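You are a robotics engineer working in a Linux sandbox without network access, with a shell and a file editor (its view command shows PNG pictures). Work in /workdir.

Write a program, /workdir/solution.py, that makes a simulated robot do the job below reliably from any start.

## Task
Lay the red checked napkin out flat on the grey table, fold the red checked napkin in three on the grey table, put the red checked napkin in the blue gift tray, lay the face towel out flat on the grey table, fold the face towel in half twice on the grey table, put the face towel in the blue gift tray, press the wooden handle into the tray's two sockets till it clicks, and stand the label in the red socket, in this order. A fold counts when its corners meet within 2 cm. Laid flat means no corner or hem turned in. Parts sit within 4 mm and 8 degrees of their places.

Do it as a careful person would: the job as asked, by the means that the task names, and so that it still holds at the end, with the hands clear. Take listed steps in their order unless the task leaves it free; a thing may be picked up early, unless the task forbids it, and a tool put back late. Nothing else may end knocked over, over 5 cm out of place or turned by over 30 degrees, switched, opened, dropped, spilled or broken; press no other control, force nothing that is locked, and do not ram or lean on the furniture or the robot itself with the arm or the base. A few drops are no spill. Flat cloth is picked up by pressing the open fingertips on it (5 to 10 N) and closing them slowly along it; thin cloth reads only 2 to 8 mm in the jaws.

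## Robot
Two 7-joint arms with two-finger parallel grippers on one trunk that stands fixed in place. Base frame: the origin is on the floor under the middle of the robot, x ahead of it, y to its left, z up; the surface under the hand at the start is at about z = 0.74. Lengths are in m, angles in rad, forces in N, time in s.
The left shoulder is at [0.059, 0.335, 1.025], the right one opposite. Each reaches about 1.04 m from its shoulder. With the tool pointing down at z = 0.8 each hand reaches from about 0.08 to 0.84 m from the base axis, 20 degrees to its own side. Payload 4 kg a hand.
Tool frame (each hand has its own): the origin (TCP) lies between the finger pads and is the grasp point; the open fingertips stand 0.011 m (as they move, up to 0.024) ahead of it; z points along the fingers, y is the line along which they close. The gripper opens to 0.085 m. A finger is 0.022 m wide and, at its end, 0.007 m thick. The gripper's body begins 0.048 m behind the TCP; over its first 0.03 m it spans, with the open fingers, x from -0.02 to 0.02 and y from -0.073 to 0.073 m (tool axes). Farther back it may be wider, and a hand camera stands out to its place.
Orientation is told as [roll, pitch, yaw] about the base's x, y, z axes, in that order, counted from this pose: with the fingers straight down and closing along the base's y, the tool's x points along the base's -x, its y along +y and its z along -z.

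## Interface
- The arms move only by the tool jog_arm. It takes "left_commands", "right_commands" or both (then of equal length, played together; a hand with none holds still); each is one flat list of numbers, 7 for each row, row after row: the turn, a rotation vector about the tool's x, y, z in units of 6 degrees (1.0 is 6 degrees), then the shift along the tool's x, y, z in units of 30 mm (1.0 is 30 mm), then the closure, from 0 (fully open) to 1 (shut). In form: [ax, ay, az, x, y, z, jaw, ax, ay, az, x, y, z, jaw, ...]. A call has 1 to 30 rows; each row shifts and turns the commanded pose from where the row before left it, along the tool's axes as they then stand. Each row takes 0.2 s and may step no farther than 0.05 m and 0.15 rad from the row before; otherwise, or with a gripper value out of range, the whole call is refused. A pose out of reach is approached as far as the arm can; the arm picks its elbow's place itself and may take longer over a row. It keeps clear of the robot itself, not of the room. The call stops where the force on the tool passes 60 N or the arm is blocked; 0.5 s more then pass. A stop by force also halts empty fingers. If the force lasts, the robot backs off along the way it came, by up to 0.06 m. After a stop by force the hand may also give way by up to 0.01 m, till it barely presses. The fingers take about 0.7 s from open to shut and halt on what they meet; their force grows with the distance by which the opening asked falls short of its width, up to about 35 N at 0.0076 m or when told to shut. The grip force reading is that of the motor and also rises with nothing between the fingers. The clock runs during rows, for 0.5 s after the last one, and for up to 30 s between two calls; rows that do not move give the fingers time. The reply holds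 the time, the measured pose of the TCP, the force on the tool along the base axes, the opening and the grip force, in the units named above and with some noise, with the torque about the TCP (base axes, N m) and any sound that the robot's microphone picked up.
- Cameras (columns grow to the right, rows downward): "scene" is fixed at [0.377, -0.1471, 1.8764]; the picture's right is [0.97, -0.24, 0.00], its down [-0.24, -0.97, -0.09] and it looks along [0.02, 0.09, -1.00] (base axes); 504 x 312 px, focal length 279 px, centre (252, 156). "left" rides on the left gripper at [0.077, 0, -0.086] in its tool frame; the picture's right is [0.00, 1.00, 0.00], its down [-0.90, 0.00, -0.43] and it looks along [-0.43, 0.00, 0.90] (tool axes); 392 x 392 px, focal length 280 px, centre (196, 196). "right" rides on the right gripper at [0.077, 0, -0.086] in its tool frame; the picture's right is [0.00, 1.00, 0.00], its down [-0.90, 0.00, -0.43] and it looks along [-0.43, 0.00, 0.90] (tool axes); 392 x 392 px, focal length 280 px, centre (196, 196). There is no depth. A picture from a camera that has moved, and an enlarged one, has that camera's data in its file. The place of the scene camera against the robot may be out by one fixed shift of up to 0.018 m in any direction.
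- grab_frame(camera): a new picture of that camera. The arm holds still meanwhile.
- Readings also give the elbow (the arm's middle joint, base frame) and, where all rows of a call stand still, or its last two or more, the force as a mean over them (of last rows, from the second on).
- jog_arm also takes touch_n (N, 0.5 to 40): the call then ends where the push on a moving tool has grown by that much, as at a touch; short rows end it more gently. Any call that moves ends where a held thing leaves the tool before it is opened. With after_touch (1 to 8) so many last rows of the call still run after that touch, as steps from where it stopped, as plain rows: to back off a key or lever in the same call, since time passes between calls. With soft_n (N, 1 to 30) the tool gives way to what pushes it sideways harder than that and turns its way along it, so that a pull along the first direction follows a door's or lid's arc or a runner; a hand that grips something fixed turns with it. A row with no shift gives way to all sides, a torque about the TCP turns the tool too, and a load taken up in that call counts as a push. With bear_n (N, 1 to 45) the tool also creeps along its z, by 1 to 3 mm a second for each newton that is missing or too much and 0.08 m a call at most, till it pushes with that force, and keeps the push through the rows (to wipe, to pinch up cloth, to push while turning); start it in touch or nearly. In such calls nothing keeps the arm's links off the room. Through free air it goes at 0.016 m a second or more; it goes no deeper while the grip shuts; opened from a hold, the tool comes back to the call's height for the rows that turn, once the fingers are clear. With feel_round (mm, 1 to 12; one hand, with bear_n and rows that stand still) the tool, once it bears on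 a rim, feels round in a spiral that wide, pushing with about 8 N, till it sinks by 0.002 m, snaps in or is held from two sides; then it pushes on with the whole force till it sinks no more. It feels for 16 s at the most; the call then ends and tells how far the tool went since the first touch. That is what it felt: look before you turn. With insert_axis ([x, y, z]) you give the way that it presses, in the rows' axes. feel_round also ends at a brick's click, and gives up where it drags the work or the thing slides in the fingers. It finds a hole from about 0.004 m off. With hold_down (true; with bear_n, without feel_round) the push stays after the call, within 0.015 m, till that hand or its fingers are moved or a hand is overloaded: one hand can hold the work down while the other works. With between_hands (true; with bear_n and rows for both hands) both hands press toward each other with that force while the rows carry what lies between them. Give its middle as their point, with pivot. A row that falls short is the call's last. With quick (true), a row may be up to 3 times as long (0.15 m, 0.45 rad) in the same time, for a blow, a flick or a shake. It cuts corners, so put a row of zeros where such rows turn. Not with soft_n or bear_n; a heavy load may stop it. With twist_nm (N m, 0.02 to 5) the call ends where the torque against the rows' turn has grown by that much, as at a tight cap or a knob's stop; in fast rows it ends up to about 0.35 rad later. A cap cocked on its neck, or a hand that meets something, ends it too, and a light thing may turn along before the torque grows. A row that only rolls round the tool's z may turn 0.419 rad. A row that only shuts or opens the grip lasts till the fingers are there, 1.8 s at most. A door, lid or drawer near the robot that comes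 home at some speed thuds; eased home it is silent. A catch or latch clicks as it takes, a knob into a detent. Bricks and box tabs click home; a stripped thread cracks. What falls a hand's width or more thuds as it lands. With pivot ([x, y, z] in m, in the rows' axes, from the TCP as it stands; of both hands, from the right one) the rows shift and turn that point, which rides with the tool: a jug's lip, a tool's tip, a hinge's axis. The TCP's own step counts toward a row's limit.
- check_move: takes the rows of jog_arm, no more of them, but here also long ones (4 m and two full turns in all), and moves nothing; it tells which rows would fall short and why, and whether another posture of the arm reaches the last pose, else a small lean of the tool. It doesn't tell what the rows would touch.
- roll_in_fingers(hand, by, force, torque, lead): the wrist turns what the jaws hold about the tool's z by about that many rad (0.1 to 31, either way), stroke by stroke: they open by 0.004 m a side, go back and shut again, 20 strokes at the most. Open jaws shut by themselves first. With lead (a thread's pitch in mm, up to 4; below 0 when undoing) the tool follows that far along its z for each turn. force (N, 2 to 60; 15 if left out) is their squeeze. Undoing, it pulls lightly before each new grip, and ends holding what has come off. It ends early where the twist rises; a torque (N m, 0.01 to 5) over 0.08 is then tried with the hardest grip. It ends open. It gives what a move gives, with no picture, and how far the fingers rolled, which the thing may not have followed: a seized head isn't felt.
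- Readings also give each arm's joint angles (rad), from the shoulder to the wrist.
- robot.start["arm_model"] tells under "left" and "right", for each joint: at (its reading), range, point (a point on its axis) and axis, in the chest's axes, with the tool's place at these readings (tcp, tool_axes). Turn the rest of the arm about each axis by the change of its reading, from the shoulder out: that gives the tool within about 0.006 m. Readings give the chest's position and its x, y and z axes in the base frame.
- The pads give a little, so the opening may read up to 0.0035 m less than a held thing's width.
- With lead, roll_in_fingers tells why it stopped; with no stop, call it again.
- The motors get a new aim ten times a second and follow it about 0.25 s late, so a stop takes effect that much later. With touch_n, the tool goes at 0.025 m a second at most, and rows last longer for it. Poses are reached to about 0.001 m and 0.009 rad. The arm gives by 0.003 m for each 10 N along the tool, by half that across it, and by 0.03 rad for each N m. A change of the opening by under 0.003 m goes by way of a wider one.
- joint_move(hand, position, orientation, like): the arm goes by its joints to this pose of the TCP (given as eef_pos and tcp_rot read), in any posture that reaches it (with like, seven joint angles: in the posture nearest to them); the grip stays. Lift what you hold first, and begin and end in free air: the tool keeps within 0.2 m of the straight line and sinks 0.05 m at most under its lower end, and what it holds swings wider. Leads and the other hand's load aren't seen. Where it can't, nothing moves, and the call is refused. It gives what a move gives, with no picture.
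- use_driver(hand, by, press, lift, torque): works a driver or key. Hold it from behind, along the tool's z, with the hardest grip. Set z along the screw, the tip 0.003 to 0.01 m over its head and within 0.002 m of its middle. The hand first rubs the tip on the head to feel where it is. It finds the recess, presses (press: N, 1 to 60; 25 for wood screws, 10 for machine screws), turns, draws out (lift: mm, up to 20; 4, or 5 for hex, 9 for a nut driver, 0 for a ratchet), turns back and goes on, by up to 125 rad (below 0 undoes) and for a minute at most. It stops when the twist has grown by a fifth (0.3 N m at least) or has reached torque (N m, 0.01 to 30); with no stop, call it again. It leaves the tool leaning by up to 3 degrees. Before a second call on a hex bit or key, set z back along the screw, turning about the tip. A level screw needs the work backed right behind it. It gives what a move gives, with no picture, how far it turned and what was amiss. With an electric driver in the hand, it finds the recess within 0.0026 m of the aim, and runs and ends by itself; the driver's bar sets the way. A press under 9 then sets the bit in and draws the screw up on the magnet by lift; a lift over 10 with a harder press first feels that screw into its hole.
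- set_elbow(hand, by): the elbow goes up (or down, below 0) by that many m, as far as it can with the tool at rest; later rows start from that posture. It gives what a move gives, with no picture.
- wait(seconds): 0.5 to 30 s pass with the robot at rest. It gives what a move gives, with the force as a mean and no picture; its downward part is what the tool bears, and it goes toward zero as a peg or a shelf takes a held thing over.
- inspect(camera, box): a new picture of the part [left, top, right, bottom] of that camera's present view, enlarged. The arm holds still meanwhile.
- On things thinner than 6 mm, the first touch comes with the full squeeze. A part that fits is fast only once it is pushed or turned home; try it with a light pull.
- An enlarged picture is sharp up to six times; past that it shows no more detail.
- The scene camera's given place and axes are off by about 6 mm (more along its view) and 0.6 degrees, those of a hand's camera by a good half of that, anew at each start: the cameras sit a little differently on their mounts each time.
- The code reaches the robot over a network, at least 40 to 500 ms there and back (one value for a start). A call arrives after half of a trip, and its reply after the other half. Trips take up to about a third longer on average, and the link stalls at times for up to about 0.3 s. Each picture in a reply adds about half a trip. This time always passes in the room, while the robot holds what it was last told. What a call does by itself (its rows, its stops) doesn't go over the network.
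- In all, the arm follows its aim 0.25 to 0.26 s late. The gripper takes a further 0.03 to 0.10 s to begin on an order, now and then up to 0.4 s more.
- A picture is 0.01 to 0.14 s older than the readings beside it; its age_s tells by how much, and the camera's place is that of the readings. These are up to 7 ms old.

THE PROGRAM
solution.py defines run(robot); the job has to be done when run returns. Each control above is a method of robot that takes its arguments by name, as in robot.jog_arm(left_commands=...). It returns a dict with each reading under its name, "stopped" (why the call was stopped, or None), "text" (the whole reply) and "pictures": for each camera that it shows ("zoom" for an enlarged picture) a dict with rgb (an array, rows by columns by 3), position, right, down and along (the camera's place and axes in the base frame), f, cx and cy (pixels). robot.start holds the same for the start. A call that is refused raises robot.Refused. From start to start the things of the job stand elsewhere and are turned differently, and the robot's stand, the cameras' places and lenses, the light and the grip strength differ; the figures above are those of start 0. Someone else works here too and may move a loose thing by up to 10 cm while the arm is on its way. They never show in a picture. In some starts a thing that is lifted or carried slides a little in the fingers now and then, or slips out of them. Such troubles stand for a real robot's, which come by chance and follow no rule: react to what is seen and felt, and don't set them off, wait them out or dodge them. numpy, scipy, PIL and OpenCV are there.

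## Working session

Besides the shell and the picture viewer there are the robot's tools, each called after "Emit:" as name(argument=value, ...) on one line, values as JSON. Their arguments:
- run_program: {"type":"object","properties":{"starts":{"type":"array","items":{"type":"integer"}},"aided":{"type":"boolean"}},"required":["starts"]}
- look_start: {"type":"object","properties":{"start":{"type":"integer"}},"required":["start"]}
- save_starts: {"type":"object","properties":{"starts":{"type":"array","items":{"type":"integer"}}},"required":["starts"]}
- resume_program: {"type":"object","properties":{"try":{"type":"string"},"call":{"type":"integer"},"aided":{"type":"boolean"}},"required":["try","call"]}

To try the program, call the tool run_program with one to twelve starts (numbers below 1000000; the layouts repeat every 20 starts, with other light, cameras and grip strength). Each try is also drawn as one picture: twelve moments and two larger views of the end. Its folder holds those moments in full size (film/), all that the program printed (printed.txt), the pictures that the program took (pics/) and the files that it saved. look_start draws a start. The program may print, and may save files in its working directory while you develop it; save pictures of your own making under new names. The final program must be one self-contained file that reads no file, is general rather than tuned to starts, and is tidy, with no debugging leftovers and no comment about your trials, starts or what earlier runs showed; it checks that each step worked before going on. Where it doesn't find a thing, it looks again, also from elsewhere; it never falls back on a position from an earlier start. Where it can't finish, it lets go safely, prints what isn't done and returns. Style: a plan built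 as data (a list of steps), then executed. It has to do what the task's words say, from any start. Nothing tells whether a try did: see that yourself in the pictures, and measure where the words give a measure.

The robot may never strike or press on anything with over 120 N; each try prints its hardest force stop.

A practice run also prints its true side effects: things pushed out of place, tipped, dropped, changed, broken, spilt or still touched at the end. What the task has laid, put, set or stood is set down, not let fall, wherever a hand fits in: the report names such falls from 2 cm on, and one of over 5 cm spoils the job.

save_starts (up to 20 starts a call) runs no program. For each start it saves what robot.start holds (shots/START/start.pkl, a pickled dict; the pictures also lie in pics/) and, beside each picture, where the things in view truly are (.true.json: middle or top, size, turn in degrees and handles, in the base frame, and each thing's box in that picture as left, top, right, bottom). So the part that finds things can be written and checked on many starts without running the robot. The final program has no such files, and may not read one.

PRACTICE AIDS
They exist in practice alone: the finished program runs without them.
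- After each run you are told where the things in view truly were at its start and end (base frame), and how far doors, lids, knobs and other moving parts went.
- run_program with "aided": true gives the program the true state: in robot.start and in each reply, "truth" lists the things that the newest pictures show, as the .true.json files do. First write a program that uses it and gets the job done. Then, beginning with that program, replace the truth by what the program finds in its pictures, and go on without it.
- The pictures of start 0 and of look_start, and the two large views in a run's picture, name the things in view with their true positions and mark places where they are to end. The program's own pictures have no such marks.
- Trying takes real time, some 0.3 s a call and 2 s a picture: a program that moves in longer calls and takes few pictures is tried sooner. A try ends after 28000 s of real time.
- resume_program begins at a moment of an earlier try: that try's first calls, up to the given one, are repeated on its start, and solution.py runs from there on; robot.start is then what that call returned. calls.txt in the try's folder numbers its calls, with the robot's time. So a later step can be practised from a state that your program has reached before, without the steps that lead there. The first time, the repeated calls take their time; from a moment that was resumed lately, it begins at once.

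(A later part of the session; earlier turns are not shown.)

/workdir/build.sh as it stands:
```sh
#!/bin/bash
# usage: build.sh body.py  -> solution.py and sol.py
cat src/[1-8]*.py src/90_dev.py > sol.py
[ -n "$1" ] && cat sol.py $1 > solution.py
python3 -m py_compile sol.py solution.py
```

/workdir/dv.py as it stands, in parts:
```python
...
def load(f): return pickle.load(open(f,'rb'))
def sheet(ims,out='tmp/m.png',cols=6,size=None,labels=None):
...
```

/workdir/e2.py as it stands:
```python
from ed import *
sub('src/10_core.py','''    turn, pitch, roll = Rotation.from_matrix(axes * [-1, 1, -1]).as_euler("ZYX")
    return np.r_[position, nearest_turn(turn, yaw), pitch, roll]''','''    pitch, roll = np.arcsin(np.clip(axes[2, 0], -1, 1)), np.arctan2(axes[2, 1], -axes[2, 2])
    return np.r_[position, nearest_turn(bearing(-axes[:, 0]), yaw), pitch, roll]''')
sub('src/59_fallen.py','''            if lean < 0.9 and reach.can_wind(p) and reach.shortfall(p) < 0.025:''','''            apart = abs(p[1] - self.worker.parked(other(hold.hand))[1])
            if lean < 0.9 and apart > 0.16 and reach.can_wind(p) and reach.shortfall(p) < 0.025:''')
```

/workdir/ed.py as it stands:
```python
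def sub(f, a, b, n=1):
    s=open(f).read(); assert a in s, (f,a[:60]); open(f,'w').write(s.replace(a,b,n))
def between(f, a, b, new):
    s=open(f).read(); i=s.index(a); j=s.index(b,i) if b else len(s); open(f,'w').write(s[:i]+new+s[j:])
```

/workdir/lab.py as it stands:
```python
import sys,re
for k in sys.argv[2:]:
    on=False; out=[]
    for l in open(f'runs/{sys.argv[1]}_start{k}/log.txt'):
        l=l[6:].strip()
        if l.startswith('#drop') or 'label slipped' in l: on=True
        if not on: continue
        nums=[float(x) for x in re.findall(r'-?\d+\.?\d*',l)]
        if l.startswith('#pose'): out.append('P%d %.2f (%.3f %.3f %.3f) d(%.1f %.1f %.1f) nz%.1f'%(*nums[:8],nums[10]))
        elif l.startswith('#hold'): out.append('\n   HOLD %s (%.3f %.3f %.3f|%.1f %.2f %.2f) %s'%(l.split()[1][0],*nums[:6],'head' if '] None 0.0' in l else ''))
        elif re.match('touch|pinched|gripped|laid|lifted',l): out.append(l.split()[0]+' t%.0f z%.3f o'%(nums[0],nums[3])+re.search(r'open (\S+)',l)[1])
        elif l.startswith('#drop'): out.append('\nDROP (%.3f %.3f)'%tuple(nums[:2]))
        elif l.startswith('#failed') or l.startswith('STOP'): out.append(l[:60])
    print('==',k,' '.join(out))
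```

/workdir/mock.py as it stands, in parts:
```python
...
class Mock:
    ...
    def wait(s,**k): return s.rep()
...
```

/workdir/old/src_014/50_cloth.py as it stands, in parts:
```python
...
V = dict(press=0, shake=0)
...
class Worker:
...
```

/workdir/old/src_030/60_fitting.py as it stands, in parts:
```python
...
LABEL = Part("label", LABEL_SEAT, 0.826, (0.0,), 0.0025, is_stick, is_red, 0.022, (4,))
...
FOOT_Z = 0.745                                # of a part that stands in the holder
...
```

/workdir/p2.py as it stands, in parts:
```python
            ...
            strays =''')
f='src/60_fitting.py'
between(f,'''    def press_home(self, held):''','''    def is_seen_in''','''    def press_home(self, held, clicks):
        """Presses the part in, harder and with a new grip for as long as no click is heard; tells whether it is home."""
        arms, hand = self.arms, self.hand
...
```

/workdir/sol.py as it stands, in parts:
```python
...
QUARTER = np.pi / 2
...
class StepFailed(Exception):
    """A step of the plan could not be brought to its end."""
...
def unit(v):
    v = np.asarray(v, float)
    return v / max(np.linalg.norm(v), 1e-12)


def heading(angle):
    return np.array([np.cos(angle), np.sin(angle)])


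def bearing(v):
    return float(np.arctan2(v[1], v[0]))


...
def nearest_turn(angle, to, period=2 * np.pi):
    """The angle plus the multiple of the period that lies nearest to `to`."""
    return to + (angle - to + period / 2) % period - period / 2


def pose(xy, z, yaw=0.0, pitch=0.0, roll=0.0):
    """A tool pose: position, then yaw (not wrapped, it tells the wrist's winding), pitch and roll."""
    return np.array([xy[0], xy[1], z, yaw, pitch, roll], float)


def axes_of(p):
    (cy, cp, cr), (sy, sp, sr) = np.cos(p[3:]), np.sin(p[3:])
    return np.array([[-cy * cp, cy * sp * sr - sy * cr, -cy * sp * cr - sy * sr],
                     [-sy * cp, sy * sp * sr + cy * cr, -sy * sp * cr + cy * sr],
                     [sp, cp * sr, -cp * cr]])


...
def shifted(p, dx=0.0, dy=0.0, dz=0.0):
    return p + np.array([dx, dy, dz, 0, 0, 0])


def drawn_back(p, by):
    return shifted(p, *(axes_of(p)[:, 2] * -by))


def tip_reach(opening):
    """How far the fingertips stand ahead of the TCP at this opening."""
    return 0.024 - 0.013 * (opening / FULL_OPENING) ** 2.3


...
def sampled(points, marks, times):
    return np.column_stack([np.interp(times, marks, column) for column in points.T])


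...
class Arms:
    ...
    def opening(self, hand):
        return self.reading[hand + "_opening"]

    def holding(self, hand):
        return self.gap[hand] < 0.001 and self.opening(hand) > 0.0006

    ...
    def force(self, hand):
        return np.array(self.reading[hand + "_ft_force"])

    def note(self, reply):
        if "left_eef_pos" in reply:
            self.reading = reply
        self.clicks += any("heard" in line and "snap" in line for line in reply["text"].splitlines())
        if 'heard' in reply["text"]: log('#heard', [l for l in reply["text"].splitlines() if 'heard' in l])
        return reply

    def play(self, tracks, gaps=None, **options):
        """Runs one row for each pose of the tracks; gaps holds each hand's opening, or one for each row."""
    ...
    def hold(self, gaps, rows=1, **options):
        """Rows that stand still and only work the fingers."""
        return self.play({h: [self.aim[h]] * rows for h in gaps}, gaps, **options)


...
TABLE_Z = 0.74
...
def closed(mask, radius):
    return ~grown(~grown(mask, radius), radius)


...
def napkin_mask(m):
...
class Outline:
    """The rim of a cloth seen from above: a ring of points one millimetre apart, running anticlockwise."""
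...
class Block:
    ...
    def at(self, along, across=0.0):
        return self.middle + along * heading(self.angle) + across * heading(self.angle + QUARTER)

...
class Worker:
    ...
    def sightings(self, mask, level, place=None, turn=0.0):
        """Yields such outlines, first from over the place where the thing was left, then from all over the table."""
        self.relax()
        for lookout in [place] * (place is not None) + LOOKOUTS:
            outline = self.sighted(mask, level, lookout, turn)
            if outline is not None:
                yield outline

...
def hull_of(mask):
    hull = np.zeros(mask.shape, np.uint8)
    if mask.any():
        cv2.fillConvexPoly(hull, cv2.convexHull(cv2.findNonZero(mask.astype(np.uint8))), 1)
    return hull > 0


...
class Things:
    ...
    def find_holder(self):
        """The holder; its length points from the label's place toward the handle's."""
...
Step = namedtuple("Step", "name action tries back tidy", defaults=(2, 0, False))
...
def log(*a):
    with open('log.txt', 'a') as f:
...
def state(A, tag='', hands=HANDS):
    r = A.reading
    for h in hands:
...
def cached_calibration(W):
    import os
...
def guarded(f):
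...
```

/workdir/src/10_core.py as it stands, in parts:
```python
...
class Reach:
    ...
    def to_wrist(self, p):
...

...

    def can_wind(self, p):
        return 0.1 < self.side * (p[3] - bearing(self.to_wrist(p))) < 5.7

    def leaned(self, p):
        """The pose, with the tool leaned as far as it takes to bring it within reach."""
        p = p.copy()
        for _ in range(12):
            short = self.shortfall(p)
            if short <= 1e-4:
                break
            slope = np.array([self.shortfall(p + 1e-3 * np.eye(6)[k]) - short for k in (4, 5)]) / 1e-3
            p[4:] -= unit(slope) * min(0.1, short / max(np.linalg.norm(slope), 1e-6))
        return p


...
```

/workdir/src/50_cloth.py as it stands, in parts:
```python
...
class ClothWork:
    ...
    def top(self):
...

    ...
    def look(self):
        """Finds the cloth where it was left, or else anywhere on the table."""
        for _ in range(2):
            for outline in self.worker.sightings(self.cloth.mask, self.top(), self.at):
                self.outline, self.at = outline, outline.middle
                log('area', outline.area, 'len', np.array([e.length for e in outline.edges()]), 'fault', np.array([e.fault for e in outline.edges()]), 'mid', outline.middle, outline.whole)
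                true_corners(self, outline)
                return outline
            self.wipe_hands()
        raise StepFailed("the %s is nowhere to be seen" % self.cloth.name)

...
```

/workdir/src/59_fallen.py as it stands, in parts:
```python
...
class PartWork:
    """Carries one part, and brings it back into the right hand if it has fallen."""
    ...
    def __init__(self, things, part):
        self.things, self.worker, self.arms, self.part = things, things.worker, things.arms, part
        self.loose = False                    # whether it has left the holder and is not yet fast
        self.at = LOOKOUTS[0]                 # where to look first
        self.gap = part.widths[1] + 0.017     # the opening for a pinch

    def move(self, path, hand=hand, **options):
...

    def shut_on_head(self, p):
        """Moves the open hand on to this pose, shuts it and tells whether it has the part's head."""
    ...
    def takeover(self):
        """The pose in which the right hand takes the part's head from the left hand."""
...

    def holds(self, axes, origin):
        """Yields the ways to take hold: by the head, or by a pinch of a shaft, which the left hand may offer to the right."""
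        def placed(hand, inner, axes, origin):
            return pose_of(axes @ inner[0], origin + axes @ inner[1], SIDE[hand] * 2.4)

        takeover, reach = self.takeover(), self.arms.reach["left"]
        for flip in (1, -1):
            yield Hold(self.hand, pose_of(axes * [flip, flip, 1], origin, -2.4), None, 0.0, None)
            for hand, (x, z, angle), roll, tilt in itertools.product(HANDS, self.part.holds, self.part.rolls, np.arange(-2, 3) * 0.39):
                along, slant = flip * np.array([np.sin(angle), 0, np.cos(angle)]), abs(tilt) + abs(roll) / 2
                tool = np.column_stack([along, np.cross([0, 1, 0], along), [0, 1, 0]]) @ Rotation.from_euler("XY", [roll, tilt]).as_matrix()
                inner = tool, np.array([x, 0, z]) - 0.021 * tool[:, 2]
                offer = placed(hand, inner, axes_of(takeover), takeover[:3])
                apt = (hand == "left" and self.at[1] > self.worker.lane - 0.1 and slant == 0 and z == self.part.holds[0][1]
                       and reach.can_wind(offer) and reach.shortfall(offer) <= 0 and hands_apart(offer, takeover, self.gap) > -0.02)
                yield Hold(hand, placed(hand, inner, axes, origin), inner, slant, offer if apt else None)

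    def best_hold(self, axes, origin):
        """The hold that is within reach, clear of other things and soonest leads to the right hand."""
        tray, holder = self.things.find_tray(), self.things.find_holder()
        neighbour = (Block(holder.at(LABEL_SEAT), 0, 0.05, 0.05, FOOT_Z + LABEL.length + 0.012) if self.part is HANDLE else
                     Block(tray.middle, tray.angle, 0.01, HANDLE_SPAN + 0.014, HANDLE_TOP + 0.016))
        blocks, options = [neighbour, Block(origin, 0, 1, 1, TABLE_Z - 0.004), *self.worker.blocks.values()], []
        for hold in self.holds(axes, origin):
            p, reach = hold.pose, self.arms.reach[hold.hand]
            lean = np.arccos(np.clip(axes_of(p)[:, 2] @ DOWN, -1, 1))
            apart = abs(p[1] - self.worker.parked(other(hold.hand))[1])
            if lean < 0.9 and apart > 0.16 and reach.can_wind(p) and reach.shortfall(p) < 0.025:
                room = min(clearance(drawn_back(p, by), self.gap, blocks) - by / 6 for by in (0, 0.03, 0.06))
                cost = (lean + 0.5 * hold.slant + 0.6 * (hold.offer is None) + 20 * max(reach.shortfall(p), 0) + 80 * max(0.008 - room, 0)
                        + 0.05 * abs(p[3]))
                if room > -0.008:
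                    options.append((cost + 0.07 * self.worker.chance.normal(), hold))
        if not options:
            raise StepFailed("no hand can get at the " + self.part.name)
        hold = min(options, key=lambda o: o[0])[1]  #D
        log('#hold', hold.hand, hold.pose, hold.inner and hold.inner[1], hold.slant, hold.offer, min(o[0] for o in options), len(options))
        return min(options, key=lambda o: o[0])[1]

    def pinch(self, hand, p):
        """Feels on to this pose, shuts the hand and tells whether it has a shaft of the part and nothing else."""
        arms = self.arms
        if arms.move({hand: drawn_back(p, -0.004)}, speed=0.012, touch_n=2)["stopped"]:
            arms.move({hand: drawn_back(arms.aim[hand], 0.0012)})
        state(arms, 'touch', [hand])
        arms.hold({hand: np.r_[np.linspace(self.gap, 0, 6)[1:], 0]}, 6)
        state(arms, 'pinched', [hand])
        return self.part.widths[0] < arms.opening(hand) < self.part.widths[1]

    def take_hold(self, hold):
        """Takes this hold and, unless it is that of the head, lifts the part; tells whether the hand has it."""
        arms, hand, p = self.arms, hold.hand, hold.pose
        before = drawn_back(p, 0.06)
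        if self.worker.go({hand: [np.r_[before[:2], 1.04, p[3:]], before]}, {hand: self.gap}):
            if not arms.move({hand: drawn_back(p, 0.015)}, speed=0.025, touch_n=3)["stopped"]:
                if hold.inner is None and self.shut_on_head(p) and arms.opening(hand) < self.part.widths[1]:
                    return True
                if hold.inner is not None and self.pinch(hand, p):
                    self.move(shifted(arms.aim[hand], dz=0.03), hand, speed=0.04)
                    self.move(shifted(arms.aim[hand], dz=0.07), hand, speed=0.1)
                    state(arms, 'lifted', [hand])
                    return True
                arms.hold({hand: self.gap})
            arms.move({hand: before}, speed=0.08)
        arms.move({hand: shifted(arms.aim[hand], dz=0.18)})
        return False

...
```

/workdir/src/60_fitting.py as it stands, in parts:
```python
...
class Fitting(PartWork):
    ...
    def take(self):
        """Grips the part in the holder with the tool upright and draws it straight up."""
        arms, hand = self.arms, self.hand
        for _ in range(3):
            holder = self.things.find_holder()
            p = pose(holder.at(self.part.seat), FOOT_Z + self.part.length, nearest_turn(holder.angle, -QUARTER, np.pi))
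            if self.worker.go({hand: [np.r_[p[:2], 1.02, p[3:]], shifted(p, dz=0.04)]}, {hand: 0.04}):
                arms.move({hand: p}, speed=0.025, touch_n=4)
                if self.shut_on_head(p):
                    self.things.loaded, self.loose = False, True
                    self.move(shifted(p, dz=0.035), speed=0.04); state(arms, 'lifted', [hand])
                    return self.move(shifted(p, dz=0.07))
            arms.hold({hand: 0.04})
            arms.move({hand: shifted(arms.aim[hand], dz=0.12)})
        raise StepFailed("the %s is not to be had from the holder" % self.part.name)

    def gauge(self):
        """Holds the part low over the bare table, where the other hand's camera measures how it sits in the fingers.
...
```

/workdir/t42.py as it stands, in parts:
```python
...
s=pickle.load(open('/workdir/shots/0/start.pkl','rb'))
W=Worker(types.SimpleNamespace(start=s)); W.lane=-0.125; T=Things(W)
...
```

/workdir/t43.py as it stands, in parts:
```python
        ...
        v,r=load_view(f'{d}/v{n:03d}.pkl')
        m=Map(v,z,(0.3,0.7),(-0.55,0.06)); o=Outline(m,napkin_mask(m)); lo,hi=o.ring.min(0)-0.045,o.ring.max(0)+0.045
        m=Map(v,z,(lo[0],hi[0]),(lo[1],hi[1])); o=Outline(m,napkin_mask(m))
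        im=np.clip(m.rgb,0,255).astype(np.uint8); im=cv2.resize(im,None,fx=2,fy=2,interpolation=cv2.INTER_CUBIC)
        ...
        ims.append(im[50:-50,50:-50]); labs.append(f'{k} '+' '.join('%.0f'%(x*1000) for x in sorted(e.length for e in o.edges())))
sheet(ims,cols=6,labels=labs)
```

```bash
cd /workdir && cat > e60.py <<'E'
from ed import *
f='src/59_fallen.py'
sub(f,'''        self.gap = part.widths[1] + 0.017     # the opening for a pinch
''','''        self.gap = part.widths[1] + 0.015     # the opening for a pinch
        self.misses = 0                       # since the last hold that took
''')
sub(f,'''        takeover, reach = self.takeover(), self.arms.reach["left"]
''','''        takeover, reach = self.takeover(), self.arms.reach["left"]
        if len(self.part.rolls) > 1:          # one of the pinches round a stick is to close level
            axes = axes @ Rotation.from_euler("z", nearest_turn(bearing(axes[2]), 0, np.diff(self.part.rolls)[0])).as_matrix()
''')
sub(f,'''                        + 0.05 * abs(p[3]))
''','''                        + 0.05 * abs(p[3]) + abs(axes_of(p)[2, 1]))
''')
sub(f,'''cost + 0.07 * self.worker.chance.normal()''','''cost + min(0.05 + 0.08 * self.misses, 0.3) * self.worker.chance.normal()''')
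between(f,'''        if arms.move({hand: drawn_back(p, -0.004)}''','''        state(arms, 'pinched\'''','''        arms.move({hand: drawn_back(p, -0.005)}, speed=0.012, touch_n=2)
        state(arms, 'touch', [hand])
        gaps, slope = np.r_[np.linspace(self.gap, 0, 6)[1:], 0], abs(axes_of(p)[2, 1])
        level = [shifted(drawn_back(arms.aim[hand], tip_reach(gap) - tip_reach(self.gap)), dz=(gap - self.gap) / 2 * slope - 0.0004) for gap in gaps]
        arms.play({hand: level}, {hand: gaps})
''')
sub(f,'''"""Feels on to this pose, shuts the hand and tells whether it has a shaft of the part and nothing else."""''','''"""Feels on to this pose, shuts the hand with its lower fingertip kept level, and tells whether it has a shaft and nothing else."""''')
sub(f,'''                    state(arms, 'lifted', [hand])
                    return True
''','''                    state(arms, 'lifted', [hand])
                    self.misses = 0
                    return True
''')
sub(f,'''        arms.move({hand: shifted(arms.aim[hand], dz=0.18)})
''','''        arms.move({hand: shifted(arms.aim[hand], dz=0.18)})
        self.misses += 1
''')
sub(f,'''        self.move(shifted(p, dz=-0.003), hand, speed=0.018, touch_n=2)
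''','''        arms.move({hand: shifted(p, dz=-0.003)}, speed=0.018, touch_n=2)
''')
f='src/60_fitting.py'
between(f,'''    def take(self):''','''    def gauge(self):''','''    def load(self):
        """The mean weight on the hand."""
        self.arms.note(self.worker.robot.wait(seconds=1.5))
        return -self.arms.force(self.hand)[2]

    def draw_out(self, p, idle):
        """Wriggles the part up from this pose, and sets the holder down again if its weight comes along; tells whether the part came free."""
        arms, hand = self.arms, self.hand
        for radius in WRIGGLES:
            heights = np.linspace(arms.aim[hand][2] - p[2], 0.027, 25)
            arms.play({hand: [shifted(p, *(radius * heading(k)), dz) for k, dz in enumerate(heights)] + [shifted(p, dz=0.03)]})
            extra = self.load() - idle; log('#load', self.part.name, radius, idle, extra, arms.opening(hand))  #D
            if self.load() < idle + 0.75:
                return True
            arms.move({hand: p}, speed=0.025, touch_n=5)
        return False

    def take(self):
        """Grips the part in the holder with the tool upright and draws it out."""
        arms, hand = self.arms, self.hand
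        for _ in range(3):
            holder = self.things.find_holder()
            p = pose(holder.at(self.part.seat), FOOT_Z + self.part.length, nearest_turn(holder.angle, -QUARTER, np.pi))
            p = p + V.get('err', lambda: 0)()  #D
            if self.worker.go({hand: [np.r_[p[:2], 1.02, p[3:]], shifted(p, dz=0.04)]}, {hand: 0.04}):
                idle = self.load()
                arms.move({hand: p}, speed=0.025, touch_n=4)
                if self.shut_on_head(p) and self.draw_out(p, idle):
                    self.things.loaded, self.loose = False, True
                    return self.move(shifted(p, dz=0.07))
            arms.hold({hand: 0.04})
            arms.move({hand: shifted(arms.aim[hand], dz=0.12)})
        raise StepFailed("the %s is not to be had from the holder" % self.part.name)

''')
sub(f,'''FEELS = [''','''WRIGGLES = (0.0016, 0.0026, 0.0036)           # radii of the spiral in which a part is drawn out of the holder
FEELS = [''')
f='src/50_cloth.py'
sub(f,'''        """Finds the cloth where it was left, or else anywhere on the table."""
        for _ in range(2):
            for outline in self.worker.sightings(self.cloth.mask, self.top(), self.at):
''','''        """Finds the cloth where it was left, or else anywhere on the table."""
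        for _ in range(2):
            for outline in self.worker.sightings(self.mask, self.top(), self.at):
''')
sub(f,'''    def look(self):''','''    def mask(self, m):
        """The cloth in this map. Against the tray's floor the light checks along its rim do not show, and are filled in."""
        mask = self.cloth.mask(m)
        return closed(mask, 0.03) & hull_of(mask) if self.cloth.checked and self.base != TABLE_Z else mask

    def look(self):''')
E
python3 e60.py && cat > body_035.py <<'E'
import sys,glob
class Enough(BaseException): pass
def start_number(robot):
    for f in glob.glob('/workdir/shots/*/pics/000_scene.json'):
        if np.allclose(__import__('json').load(open(f))['position'],robot.start['pictures']['scene']['position'],atol=3e-4): return int(f.split('/')[3])
MODES={0:('J',0),1:('J',0),4:('J',0),2:('J',1),3:('J',1),
       5:('F',[0.72,0.62,0.8,0.66]),6:('F',[0.62,0.72,0.56,0.9,0.59]),7:('F',[0.66,0.86,0.53,0.78]),8:('F',[0.8,0.64,0.7,0.6])}
def adjusted(W, plan):
    global WRIGGLES
    k=start_number(W.robot); mode,pend=MODES[k]; log('#mode',k,mode)
    head=[plan[0],Step('calibrate',lambda:cached_calibration(W)),plan[3]]
    go=Worker.go
    def timed(self,*a,**k):
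        if self.arms.reading['time']>(520 if mode=='F' else 470): raise Enough()
        return go(self,*a,**k)
    Worker.go=timed
    if mode=='J':
        def jam():
            global WRIGGLES
            if not pend: WRIGGLES=(0.0,)+WRIGGLES
            F=plan[14].action.__self__; A=W.arms; rng=np.random.default_rng(k)
            V['err']=lambda:np.r_[rng.uniform(-0.002,0.002,2),0,rng.uniform(-0.03,0.03),0,0]
            F.move=lambda *a,**k:None
            while True:
                F.take(); p=shifted(A.aim['right'],dz=-0.03)
                for o in FEELS:
                    A.move({'right':shifted(p,*o,0.02)}); A.move({'right':shifted(p,*o)},speed=0.02,touch_n=2.5)
                    if A.aim['right'][2]<p[2]+0.008: break
                else: log('#no way back'); raise Enough()
                A.hold({'right':0.04}); A.move({'right':shifted(p,dz=0.12)})
        return head+plan[12:14]+[Step('jam',jam)]
    pend=list(pend); move=PartWork.move
    def dropping(self,path,hand='right',**o):
        if pend and self.part is LABEL and sys._getframe(1).f_code.co_name=='feel_in' and o.get('speed')==0.12 and W.arms.reading['time']<440:
            P=np.vstack([self.arms.aim[hand],np.atleast_2d(path)]); s=np.r_[0,np.cumsum(np.linalg.norm(np.diff(P[:,:3],axis=0),axis=1)+1e-6)]
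            t=pend.pop(0)*s[-1]; path=sampled(P,s,np.r_[s[1:][s[1:]<t],t])
            self.arms.move({hand:path},**o); self.arms.hold({hand:0.03},2); self.arms.hold({hand:0},2); log('#drop',path[-1])
            path=path[-1]
        return move(self,path,hand,**o)
    PartWork.move=dropping
    return head+plan[12:15]
_run=guarded(run)
def run(robot):
    try: _run(robot)
    except Enough: log('#enough')
E
./build.sh body_035.py && python3 t42.py | head -32; cat mock.py
```

```text
label (0.41, -0.35, 0.746) 0 right [ 0.411 -0.36   0.763 -3.344  0.336 -0.558] 0.65 False 0.05
label (0.41, -0.35, 0.746) 0.8 right [ 0.402 -0.358  0.765 -2.342  0.39  -0.   ] 0.39 False 0.05
label (0.41, -0.35, 0.746) 1.57 right [ 0.41  -0.353  0.767 -1.572  0.    -0.   ] 0.0 False 0.06
label (0.41, -0.35, 0.746) 3.14 right [ 0.405 -0.36   0.763 -3.346  0.336 -0.558] 0.65 False 0.05
label (0.41, -0.35, 0.746) -1.57 right [ 0.41  -0.359  0.767 -1.57   0.     0.   ] 0.0 False 0.06
label (0.45, -0.4, 0.765) 0 right [ 0.447 -0.39   0.783  0.     0.    -0.524] 0.26 False 0.05
label (0.45, -0.4, 0.765) 0.8 right [ 0.442 -0.408  0.784 -5.483 -0.39   0.   ] 0.39 False 0.06
label (0.45, -0.4, 0.765) 1.57 right [ 0.44  -0.411  0.782 -1.369  0.336  0.558] 0.65 False 0.06
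label (0.45, -0.4, 0.765) 3.14 right [ 0.415 -0.41   0.782 -3.346  0.336 -0.558] 0.65 False 0.05
label (0.45, -0.4, 0.765) -1.57 right [ 0.44  -0.417  0.782 -1.367  0.336  0.558] 0.65 False 0.06
(0.47, -0.4, 0.765) 0 no hand can get at the label
label (0.47, -0.4, 0.765) 0.8 right [ 0.458 -0.413  0.78  -2.342  0.78  -0.   ] 0.78 False 0.06
label (0.47, -0.4, 0.765) 1.57 right [ 0.46  -0.381  0.782 -1.369  0.336  0.558] 0.65 False 0.06
label (0.47, -0.4, 0.765) 3.14 right [ 0.443 -0.389  0.783 -0.002  0.    -0.524] 0.26 False 0.05
label (0.47, -0.4, 0.765) -1.57 right [ 0.46  -0.435  0.782 -1.367  0.336  0.558] 0.65 False 0.06
label (0.36, -0.34, 0.746) 0 right [ 0.369 -0.351  0.764 -3.142  0.    -0.524] 0.26 False 0.05
label (0.36, -0.34, 0.746) 0.8 right [ 0.365 -0.349  0.764 -5.483  0.     0.524] 0.26 False 0.05
label (0.36, -0.34, 0.746) 1.57 right [ 0.36  -0.305  0.765 -1.572 -0.39  -0.   ] 0.39 False 0.06
label (0.36, -0.34, 0.746) 3.14 right [ 0.363 -0.351  0.764 -3.143  0.    -0.524] 0.26 False 0.05
(0.36, -0.34, 0.746) -1.57 no hand can get at the label
label (0.44, -0.125, 0.743) 0 left [ 0.449 -0.125  0.764  0.     0.     0.   ] 0.0 True 0.1
label (0.44, -0.125, 0.743) 0.8 left [ 0.446 -0.119  0.764  0.8    0.     0.   ] 0.0 True 0.08
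label (0.44, -0.125, 0.743) 1.57 left [ 0.44  -0.116  0.764  1.57   0.     0.   ] 0.0 True 0.09
label (0.44, -0.125, 0.743) 3.14 left [ 0.431 -0.125  0.764 -0.002  0.    -0.   ] 0.0 True 0.09
label (0.44, -0.125, 0.743) -1.57 left [ 0.44  -0.134  0.764  1.572  0.    -0.   ] 0.0 True 0.09
label (0.41, -0.3, 0.743) 0 right [ 0.437 -0.289  0.761  0.     0.    -0.524] 0.26 False 0.05
label (0.41, -0.3, 0.743) 0.8 right [ 0.429 -0.281  0.764 -2.342  0.    -0.   ] 0.0 False 0.07
label (0.41, -0.3, 0.743) 1.57 left [ 0.41  -0.273  0.764  1.57   0.     0.   ] 0.0 False 0.07
label (0.41, -0.3, 0.743) 3.14 right [ 0.383 -0.289  0.761 -0.002  0.    -0.524] 0.26 False 0.06
label (0.41, -0.3, 0.743) -1.57 left [ 0.41  -0.289  0.762  1.572  0.39  -0.   ] 0.39 False 0.06
wooden handle (0.44, -0.125, 0.743) 0 left [ 0.471 -0.014  0.764  0.     0.     0.   ] 0.0 True 0.05
wooden handle (0.44, -0.125, 0.743) 0.8 left [ 0.382 -0.026  0.764  0.8    0.     0.   ] 0.0 True 0.05
"""Dry run: replays kinematics only, with stored pictures, to catch coding errors."""
import sys,pickle,numpy as np,os,glob,runpy,json
from scipy.spatial.transform import Rotation as R
class Refused(Exception): pass
D=np.diag([-1.,1,-1])
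class Mock:
    Refused=Refused
    def __init__(s,k,views):
        s.start=pickle.load(open(f'/workdir/shots/{k}/start.pkl','rb')); s.r={a:b for a,b in s.start.items() if a!='pictures'}
        T=json.load(open(glob.glob(f'/workdir/shots/{k}/pics/*scene.true.json')[0])); s.start['truth']=s.r['truth']=T
        s.views=views; s.n=0; s.k=0
    def rep(s,**k): return dict(s.r,stopped=None,text='',pictures={},**k)
    def jog_arm(s,**k):
        for h in ('left','right'):
            if h+'_commands' not in k: continue
            rows=np.reshape(k[h+'_commands'],(-1,7)); assert 0<len(rows)<=30
            p=np.array(s.r[h+'_eef_pos']); M=R.from_euler('xyz',s.r[h+'_tcp_rot']).as_matrix()@D; q=3 if k.get('quick') else 1
            for r in rows:
                assert np.linalg.norm(r[3:6])*.03<=.05*q and np.linalg.norm(r[:3])*.10472<=.15*q and 0<=r[6]<=1,(h,r)
                p=p+M@r[3:6]*.03; M=M@R.from_rotvec(r[:3]*.10472).as_matrix()
            s.r[h+'_eef_pos']=p.tolist(); s.r[h+'_tcp_rot']=R.from_matrix(M@D).as_euler('xyz').tolist(); s.r[h+'_opening']=max(0.009,0.0853*(1-r[6]))
        return s.rep()
    def joint_move(s,hand,position,orientation,like): s.r[hand+'_eef_pos']=position; s.r[hand+'_tcp_rot']=orientation; return s.rep()
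    def wait(s,**k): return s.rep()
    def grab_frame(s,camera):
        r=s.rep()
        if camera=='scene': r['pictures']={'scene':s.start['pictures']['scene']}; return r
        s.k+=1; r['pictures']={camera:s.pic()}; return r
    def pic(s):
        v=pickle.load(open(s.views[s.k%len(s.views)],'rb'))[0]
        return dict(rgb=v['rgb'],position=v['eye'],right=v['axes'][:,0],down=v['axes'][:,1],along=v['axes'][:,2],f=v['f'],cx=v['centre'][0]+.5,cy=v['centre'][1]+.5)
    def inspect(s,camera,box):
        r=s.rep(); r['pictures']={'zoom':s.pic()}; return r
views=[os.path.abspath(f) for f in sys.argv[2:]]
os.makedirs('/tmp/mock',exist_ok=True); os.chdir('/tmp/mock'); [os.remove(f) for f in glob.glob('*')]
G={'__name__':'sol'}; exec(compile(open('/workdir/solution.py').read(),'solution.py','exec'),G)
if os.environ.get('FLAT'): G['Spreading'].is_flat=G['Spreading'].is_in_lane=lambda s,o,*a:True
G['run'](Mock(int(sys.argv[1]),views))
```

```bash
cd /workdir && cat > e61.py <<'E'
from ed import *
f='src/10_core.py'
between(f,'''    def can_wind(self, p):''','''    def leaned(self, p):''','''    def overwinding(self, p):
        """By how much the pose's yaw lies beyond what the wrist can wind."""
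        winding = self.side * (p[3] - bearing(self.to_wrist(p)))
        return self.side * (winding - np.clip(winding, 0.1, 5.7))

    def can_wind(self, p):
        return self.overwinding(p) == 0

''')
f='src/59_fallen.py'
sub(f,'''            p, reach = hold.pose, self.arms.reach[hold.hand]
''','''            reach = self.arms.reach[hold.hand]
            skew = reach.overwinding(hold.pose)
            p = hold.pose - [0, 0, 0, skew, 0, 0]
''')
sub(f,'''apart > 0.16 and reach.can_wind(p) and''','''apart > 0.16 and abs(skew) < 0.45 and''')
sub(f,'''+ abs(axes_of(p)[2, 1]))''','''+ 1.5 * abs(skew) + 2.5 * abs(axes_of(p)[2, 1]))''')
sub(f,'''self.worker.chance.normal(), hold))''','''self.worker.chance.normal(), hold._replace(pose=p)))''')
E
python3 e61.py && ./build.sh body_035.py && python3 t42.py | head -30; python3 - <<'E'
import re
s=open('/workdir/t43.py').read()
s=s.replace("o=Outline(m,napkin_mask(m))\n        im","k0=napkin_mask(m); o=Outline(m,closed(k0,0.03)&hull_of(k0) if z>0.747 else k0)\n        im").replace("sheet(ims","print(labs); sheet(ims")
open('/workdir/t44.py','w').write(s)
E
python3 t44.py
```

```text
label (0.41, -0.35, 0.746) 0 right [ 0.411 -0.36   0.763 -3.344  0.336 -0.558] 0.65 False 0.07
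label (0.41, -0.35, 0.746) 0.8 right [ 0.402 -0.358  0.765 -2.342  0.39  -0.   ] 0.39 False 0.07
label (0.41, -0.35, 0.746) 1.57 right [ 0.41  -0.353  0.767 -1.572  0.    -0.   ] 0.0 False 0.07
label (0.41, -0.35, 0.746) 3.14 right [ 0.405 -0.36   0.763 -3.346  0.336 -0.558] 0.65 False 0.06
label (0.41, -0.35, 0.746) -1.57 right [ 0.41  -0.359  0.767 -1.57   0.     0.   ] 0.0 False 0.07
label (0.45, -0.4, 0.765) 0 right [ 0.469 -0.4    0.784 -0.318 -0.39   0.   ] 0.39 False 0.07
label (0.45, -0.4, 0.765) 0.8 right [ 0.442 -0.408  0.784 -5.483 -0.39   0.   ] 0.39 False 0.07
label (0.45, -0.4, 0.765) 1.57 right [ 0.44  -0.399  0.782 -1.369  0.336  0.558] 0.65 False 0.07
label (0.45, -0.4, 0.765) 3.14 right [ 0.423 -0.4    0.786 -0.276  0.    -0.   ] 0.0 False 0.07
label (0.45, -0.4, 0.765) -1.57 right [ 0.44  -0.417  0.782 -1.367  0.336  0.558] 0.65 False 0.07
label (0.47, -0.4, 0.765) 0 right [ 0.459 -0.4    0.784 -0.325 -0.39   0.   ] 0.39 False 0.07
label (0.47, -0.4, 0.765) 0.8 right [ 0.458 -0.413  0.78  -2.342  0.78  -0.   ] 0.78 False 0.07
label (0.47, -0.4, 0.765) 1.57 right [ 0.46  -0.381  0.782 -1.369  0.336  0.558] 0.65 False 0.07
label (0.47, -0.4, 0.765) 3.14 right [ 0.443 -0.4    0.786 -0.267  0.    -0.   ] 0.0 False 0.07
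label (0.47, -0.4, 0.765) -1.57 right [ 0.46  -0.405  0.782 -1.367  0.336  0.558] 0.65 False 0.07
label (0.36, -0.34, 0.746) 0 right [ 0.369 -0.351  0.764 -3.142  0.    -0.524] 0.26 False 0.06
label (0.36, -0.34, 0.746) 0.8 right [ 0.365 -0.349  0.764 -5.483  0.     0.524] 0.26 False 0.06
label (0.36, -0.34, 0.746) 1.57 right [ 0.36  -0.305  0.765 -1.572 -0.39  -0.   ] 0.39 False 0.07
label (0.36, -0.34, 0.746) 3.14 right [ 0.363 -0.351  0.764 -3.143  0.    -0.524] 0.26 False 0.06
(0.36, -0.34, 0.746) -1.57 no hand can get at the label
label (0.44, -0.125, 0.743) 0 left [ 0.449 -0.125  0.764  0.     0.     0.   ] 0.0 True 0.11
label (0.44, -0.125, 0.743) 0.8 left [ 0.446 -0.119  0.764  0.8    0.     0.   ] 0.0 True 0.1
label (0.44, -0.125, 0.743) 1.57 left [ 0.44  -0.116  0.764  1.57   0.     0.   ] 0.0 True 0.11
label (0.44, -0.125, 0.743) 3.14 left [ 0.431 -0.125  0.764 -0.002  0.    -0.   ] 0.0 True 0.11
label (0.44, -0.125, 0.743) -1.57 left [ 0.44  -0.134  0.764  1.572  0.    -0.   ] 0.0 True 0.11
label (0.41, -0.3, 0.743) 0 left [ 0.407 -0.289  0.761  0.     0.    -0.524] 0.26 False 0.07
label (0.41, -0.3, 0.743) 0.8 left [ 0.429 -0.281  0.764  0.8    0.     0.   ] 0.0 False 0.08
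label (0.41, -0.3, 0.743) 1.57 left [ 0.41  -0.273  0.764  1.57   0.     0.   ] 0.0 False 0.08
label (0.41, -0.3, 0.743) 3.14 left [ 0.413 -0.29   0.761 -0.002  0.    -0.524] 0.26 False 0.07
label (0.41, -0.3, 0.743) -1.57 left [ 0.41  -0.289  0.762  1.572  0.39  -0.   ] 0.39 False 0.07
['0 81 92 265 276', '0 72 79 247 269', '1 87 87 256 265', '1 74 79 254 261', '2 85 85 262 276', '2 76 89 264 270', '161 78 87 264 277', '161 75 77 258 260', '164 90 92 260 269', '164 74 84 258 259', '167 84 85 254 277', '167 75 77 252 270']
```

```bash
cd /workdir && cat > e62.py <<'E'
from ed import *
f='src/59_fallen.py'
sub(f,'''    def take_hold(self, hold):''','''    def rake(self, hand):
        """Sets the shut fingers down behind the shaft that they missed, and draws it off from what made the hand lean."""
        arms, p = self.arms, self.arms.aim[hand]
        closing = axes_of(p)[:, 1]
        away = -np.sign(closing[2]) * unit(closing[:2])
        arms.move({hand: [shifted(p, dz=0.009), shifted(p, *(-0.013 * away), 0.009)]}, speed=0.04)
        arms.move({hand: shifted(arms.aim[hand], dz=-0.015)}, speed=0.012, touch_n=2)
        arms.move({hand: [shifted(arms.aim[hand], *(way * away), 0.0012) for way in (0, 0.05)]}, speed=0.025, touch_n=4)
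        state(arms, 'raked', [hand])

    def take_hold(self, hold):''')
sub(f,'''                arms.hold({hand: self.gap})
            arms.move({hand: before}, speed=0.08)
''','''                if abs(axes_of(p)[2, 1]) > 0.2 and hold.inner is not None and not arms.holding(hand):
                    self.rake(hand)
                else:
                    arms.hold({hand: self.gap})
            arms.move({hand: drawn_back(arms.aim[hand], 0.06)}, speed=0.08)
''')
E
python3 e62.py && ./build.sh body_035.py && sed -i 's/touch|pinched/raked|touch|pinched/' lab.py
```

```text
(no output)
```

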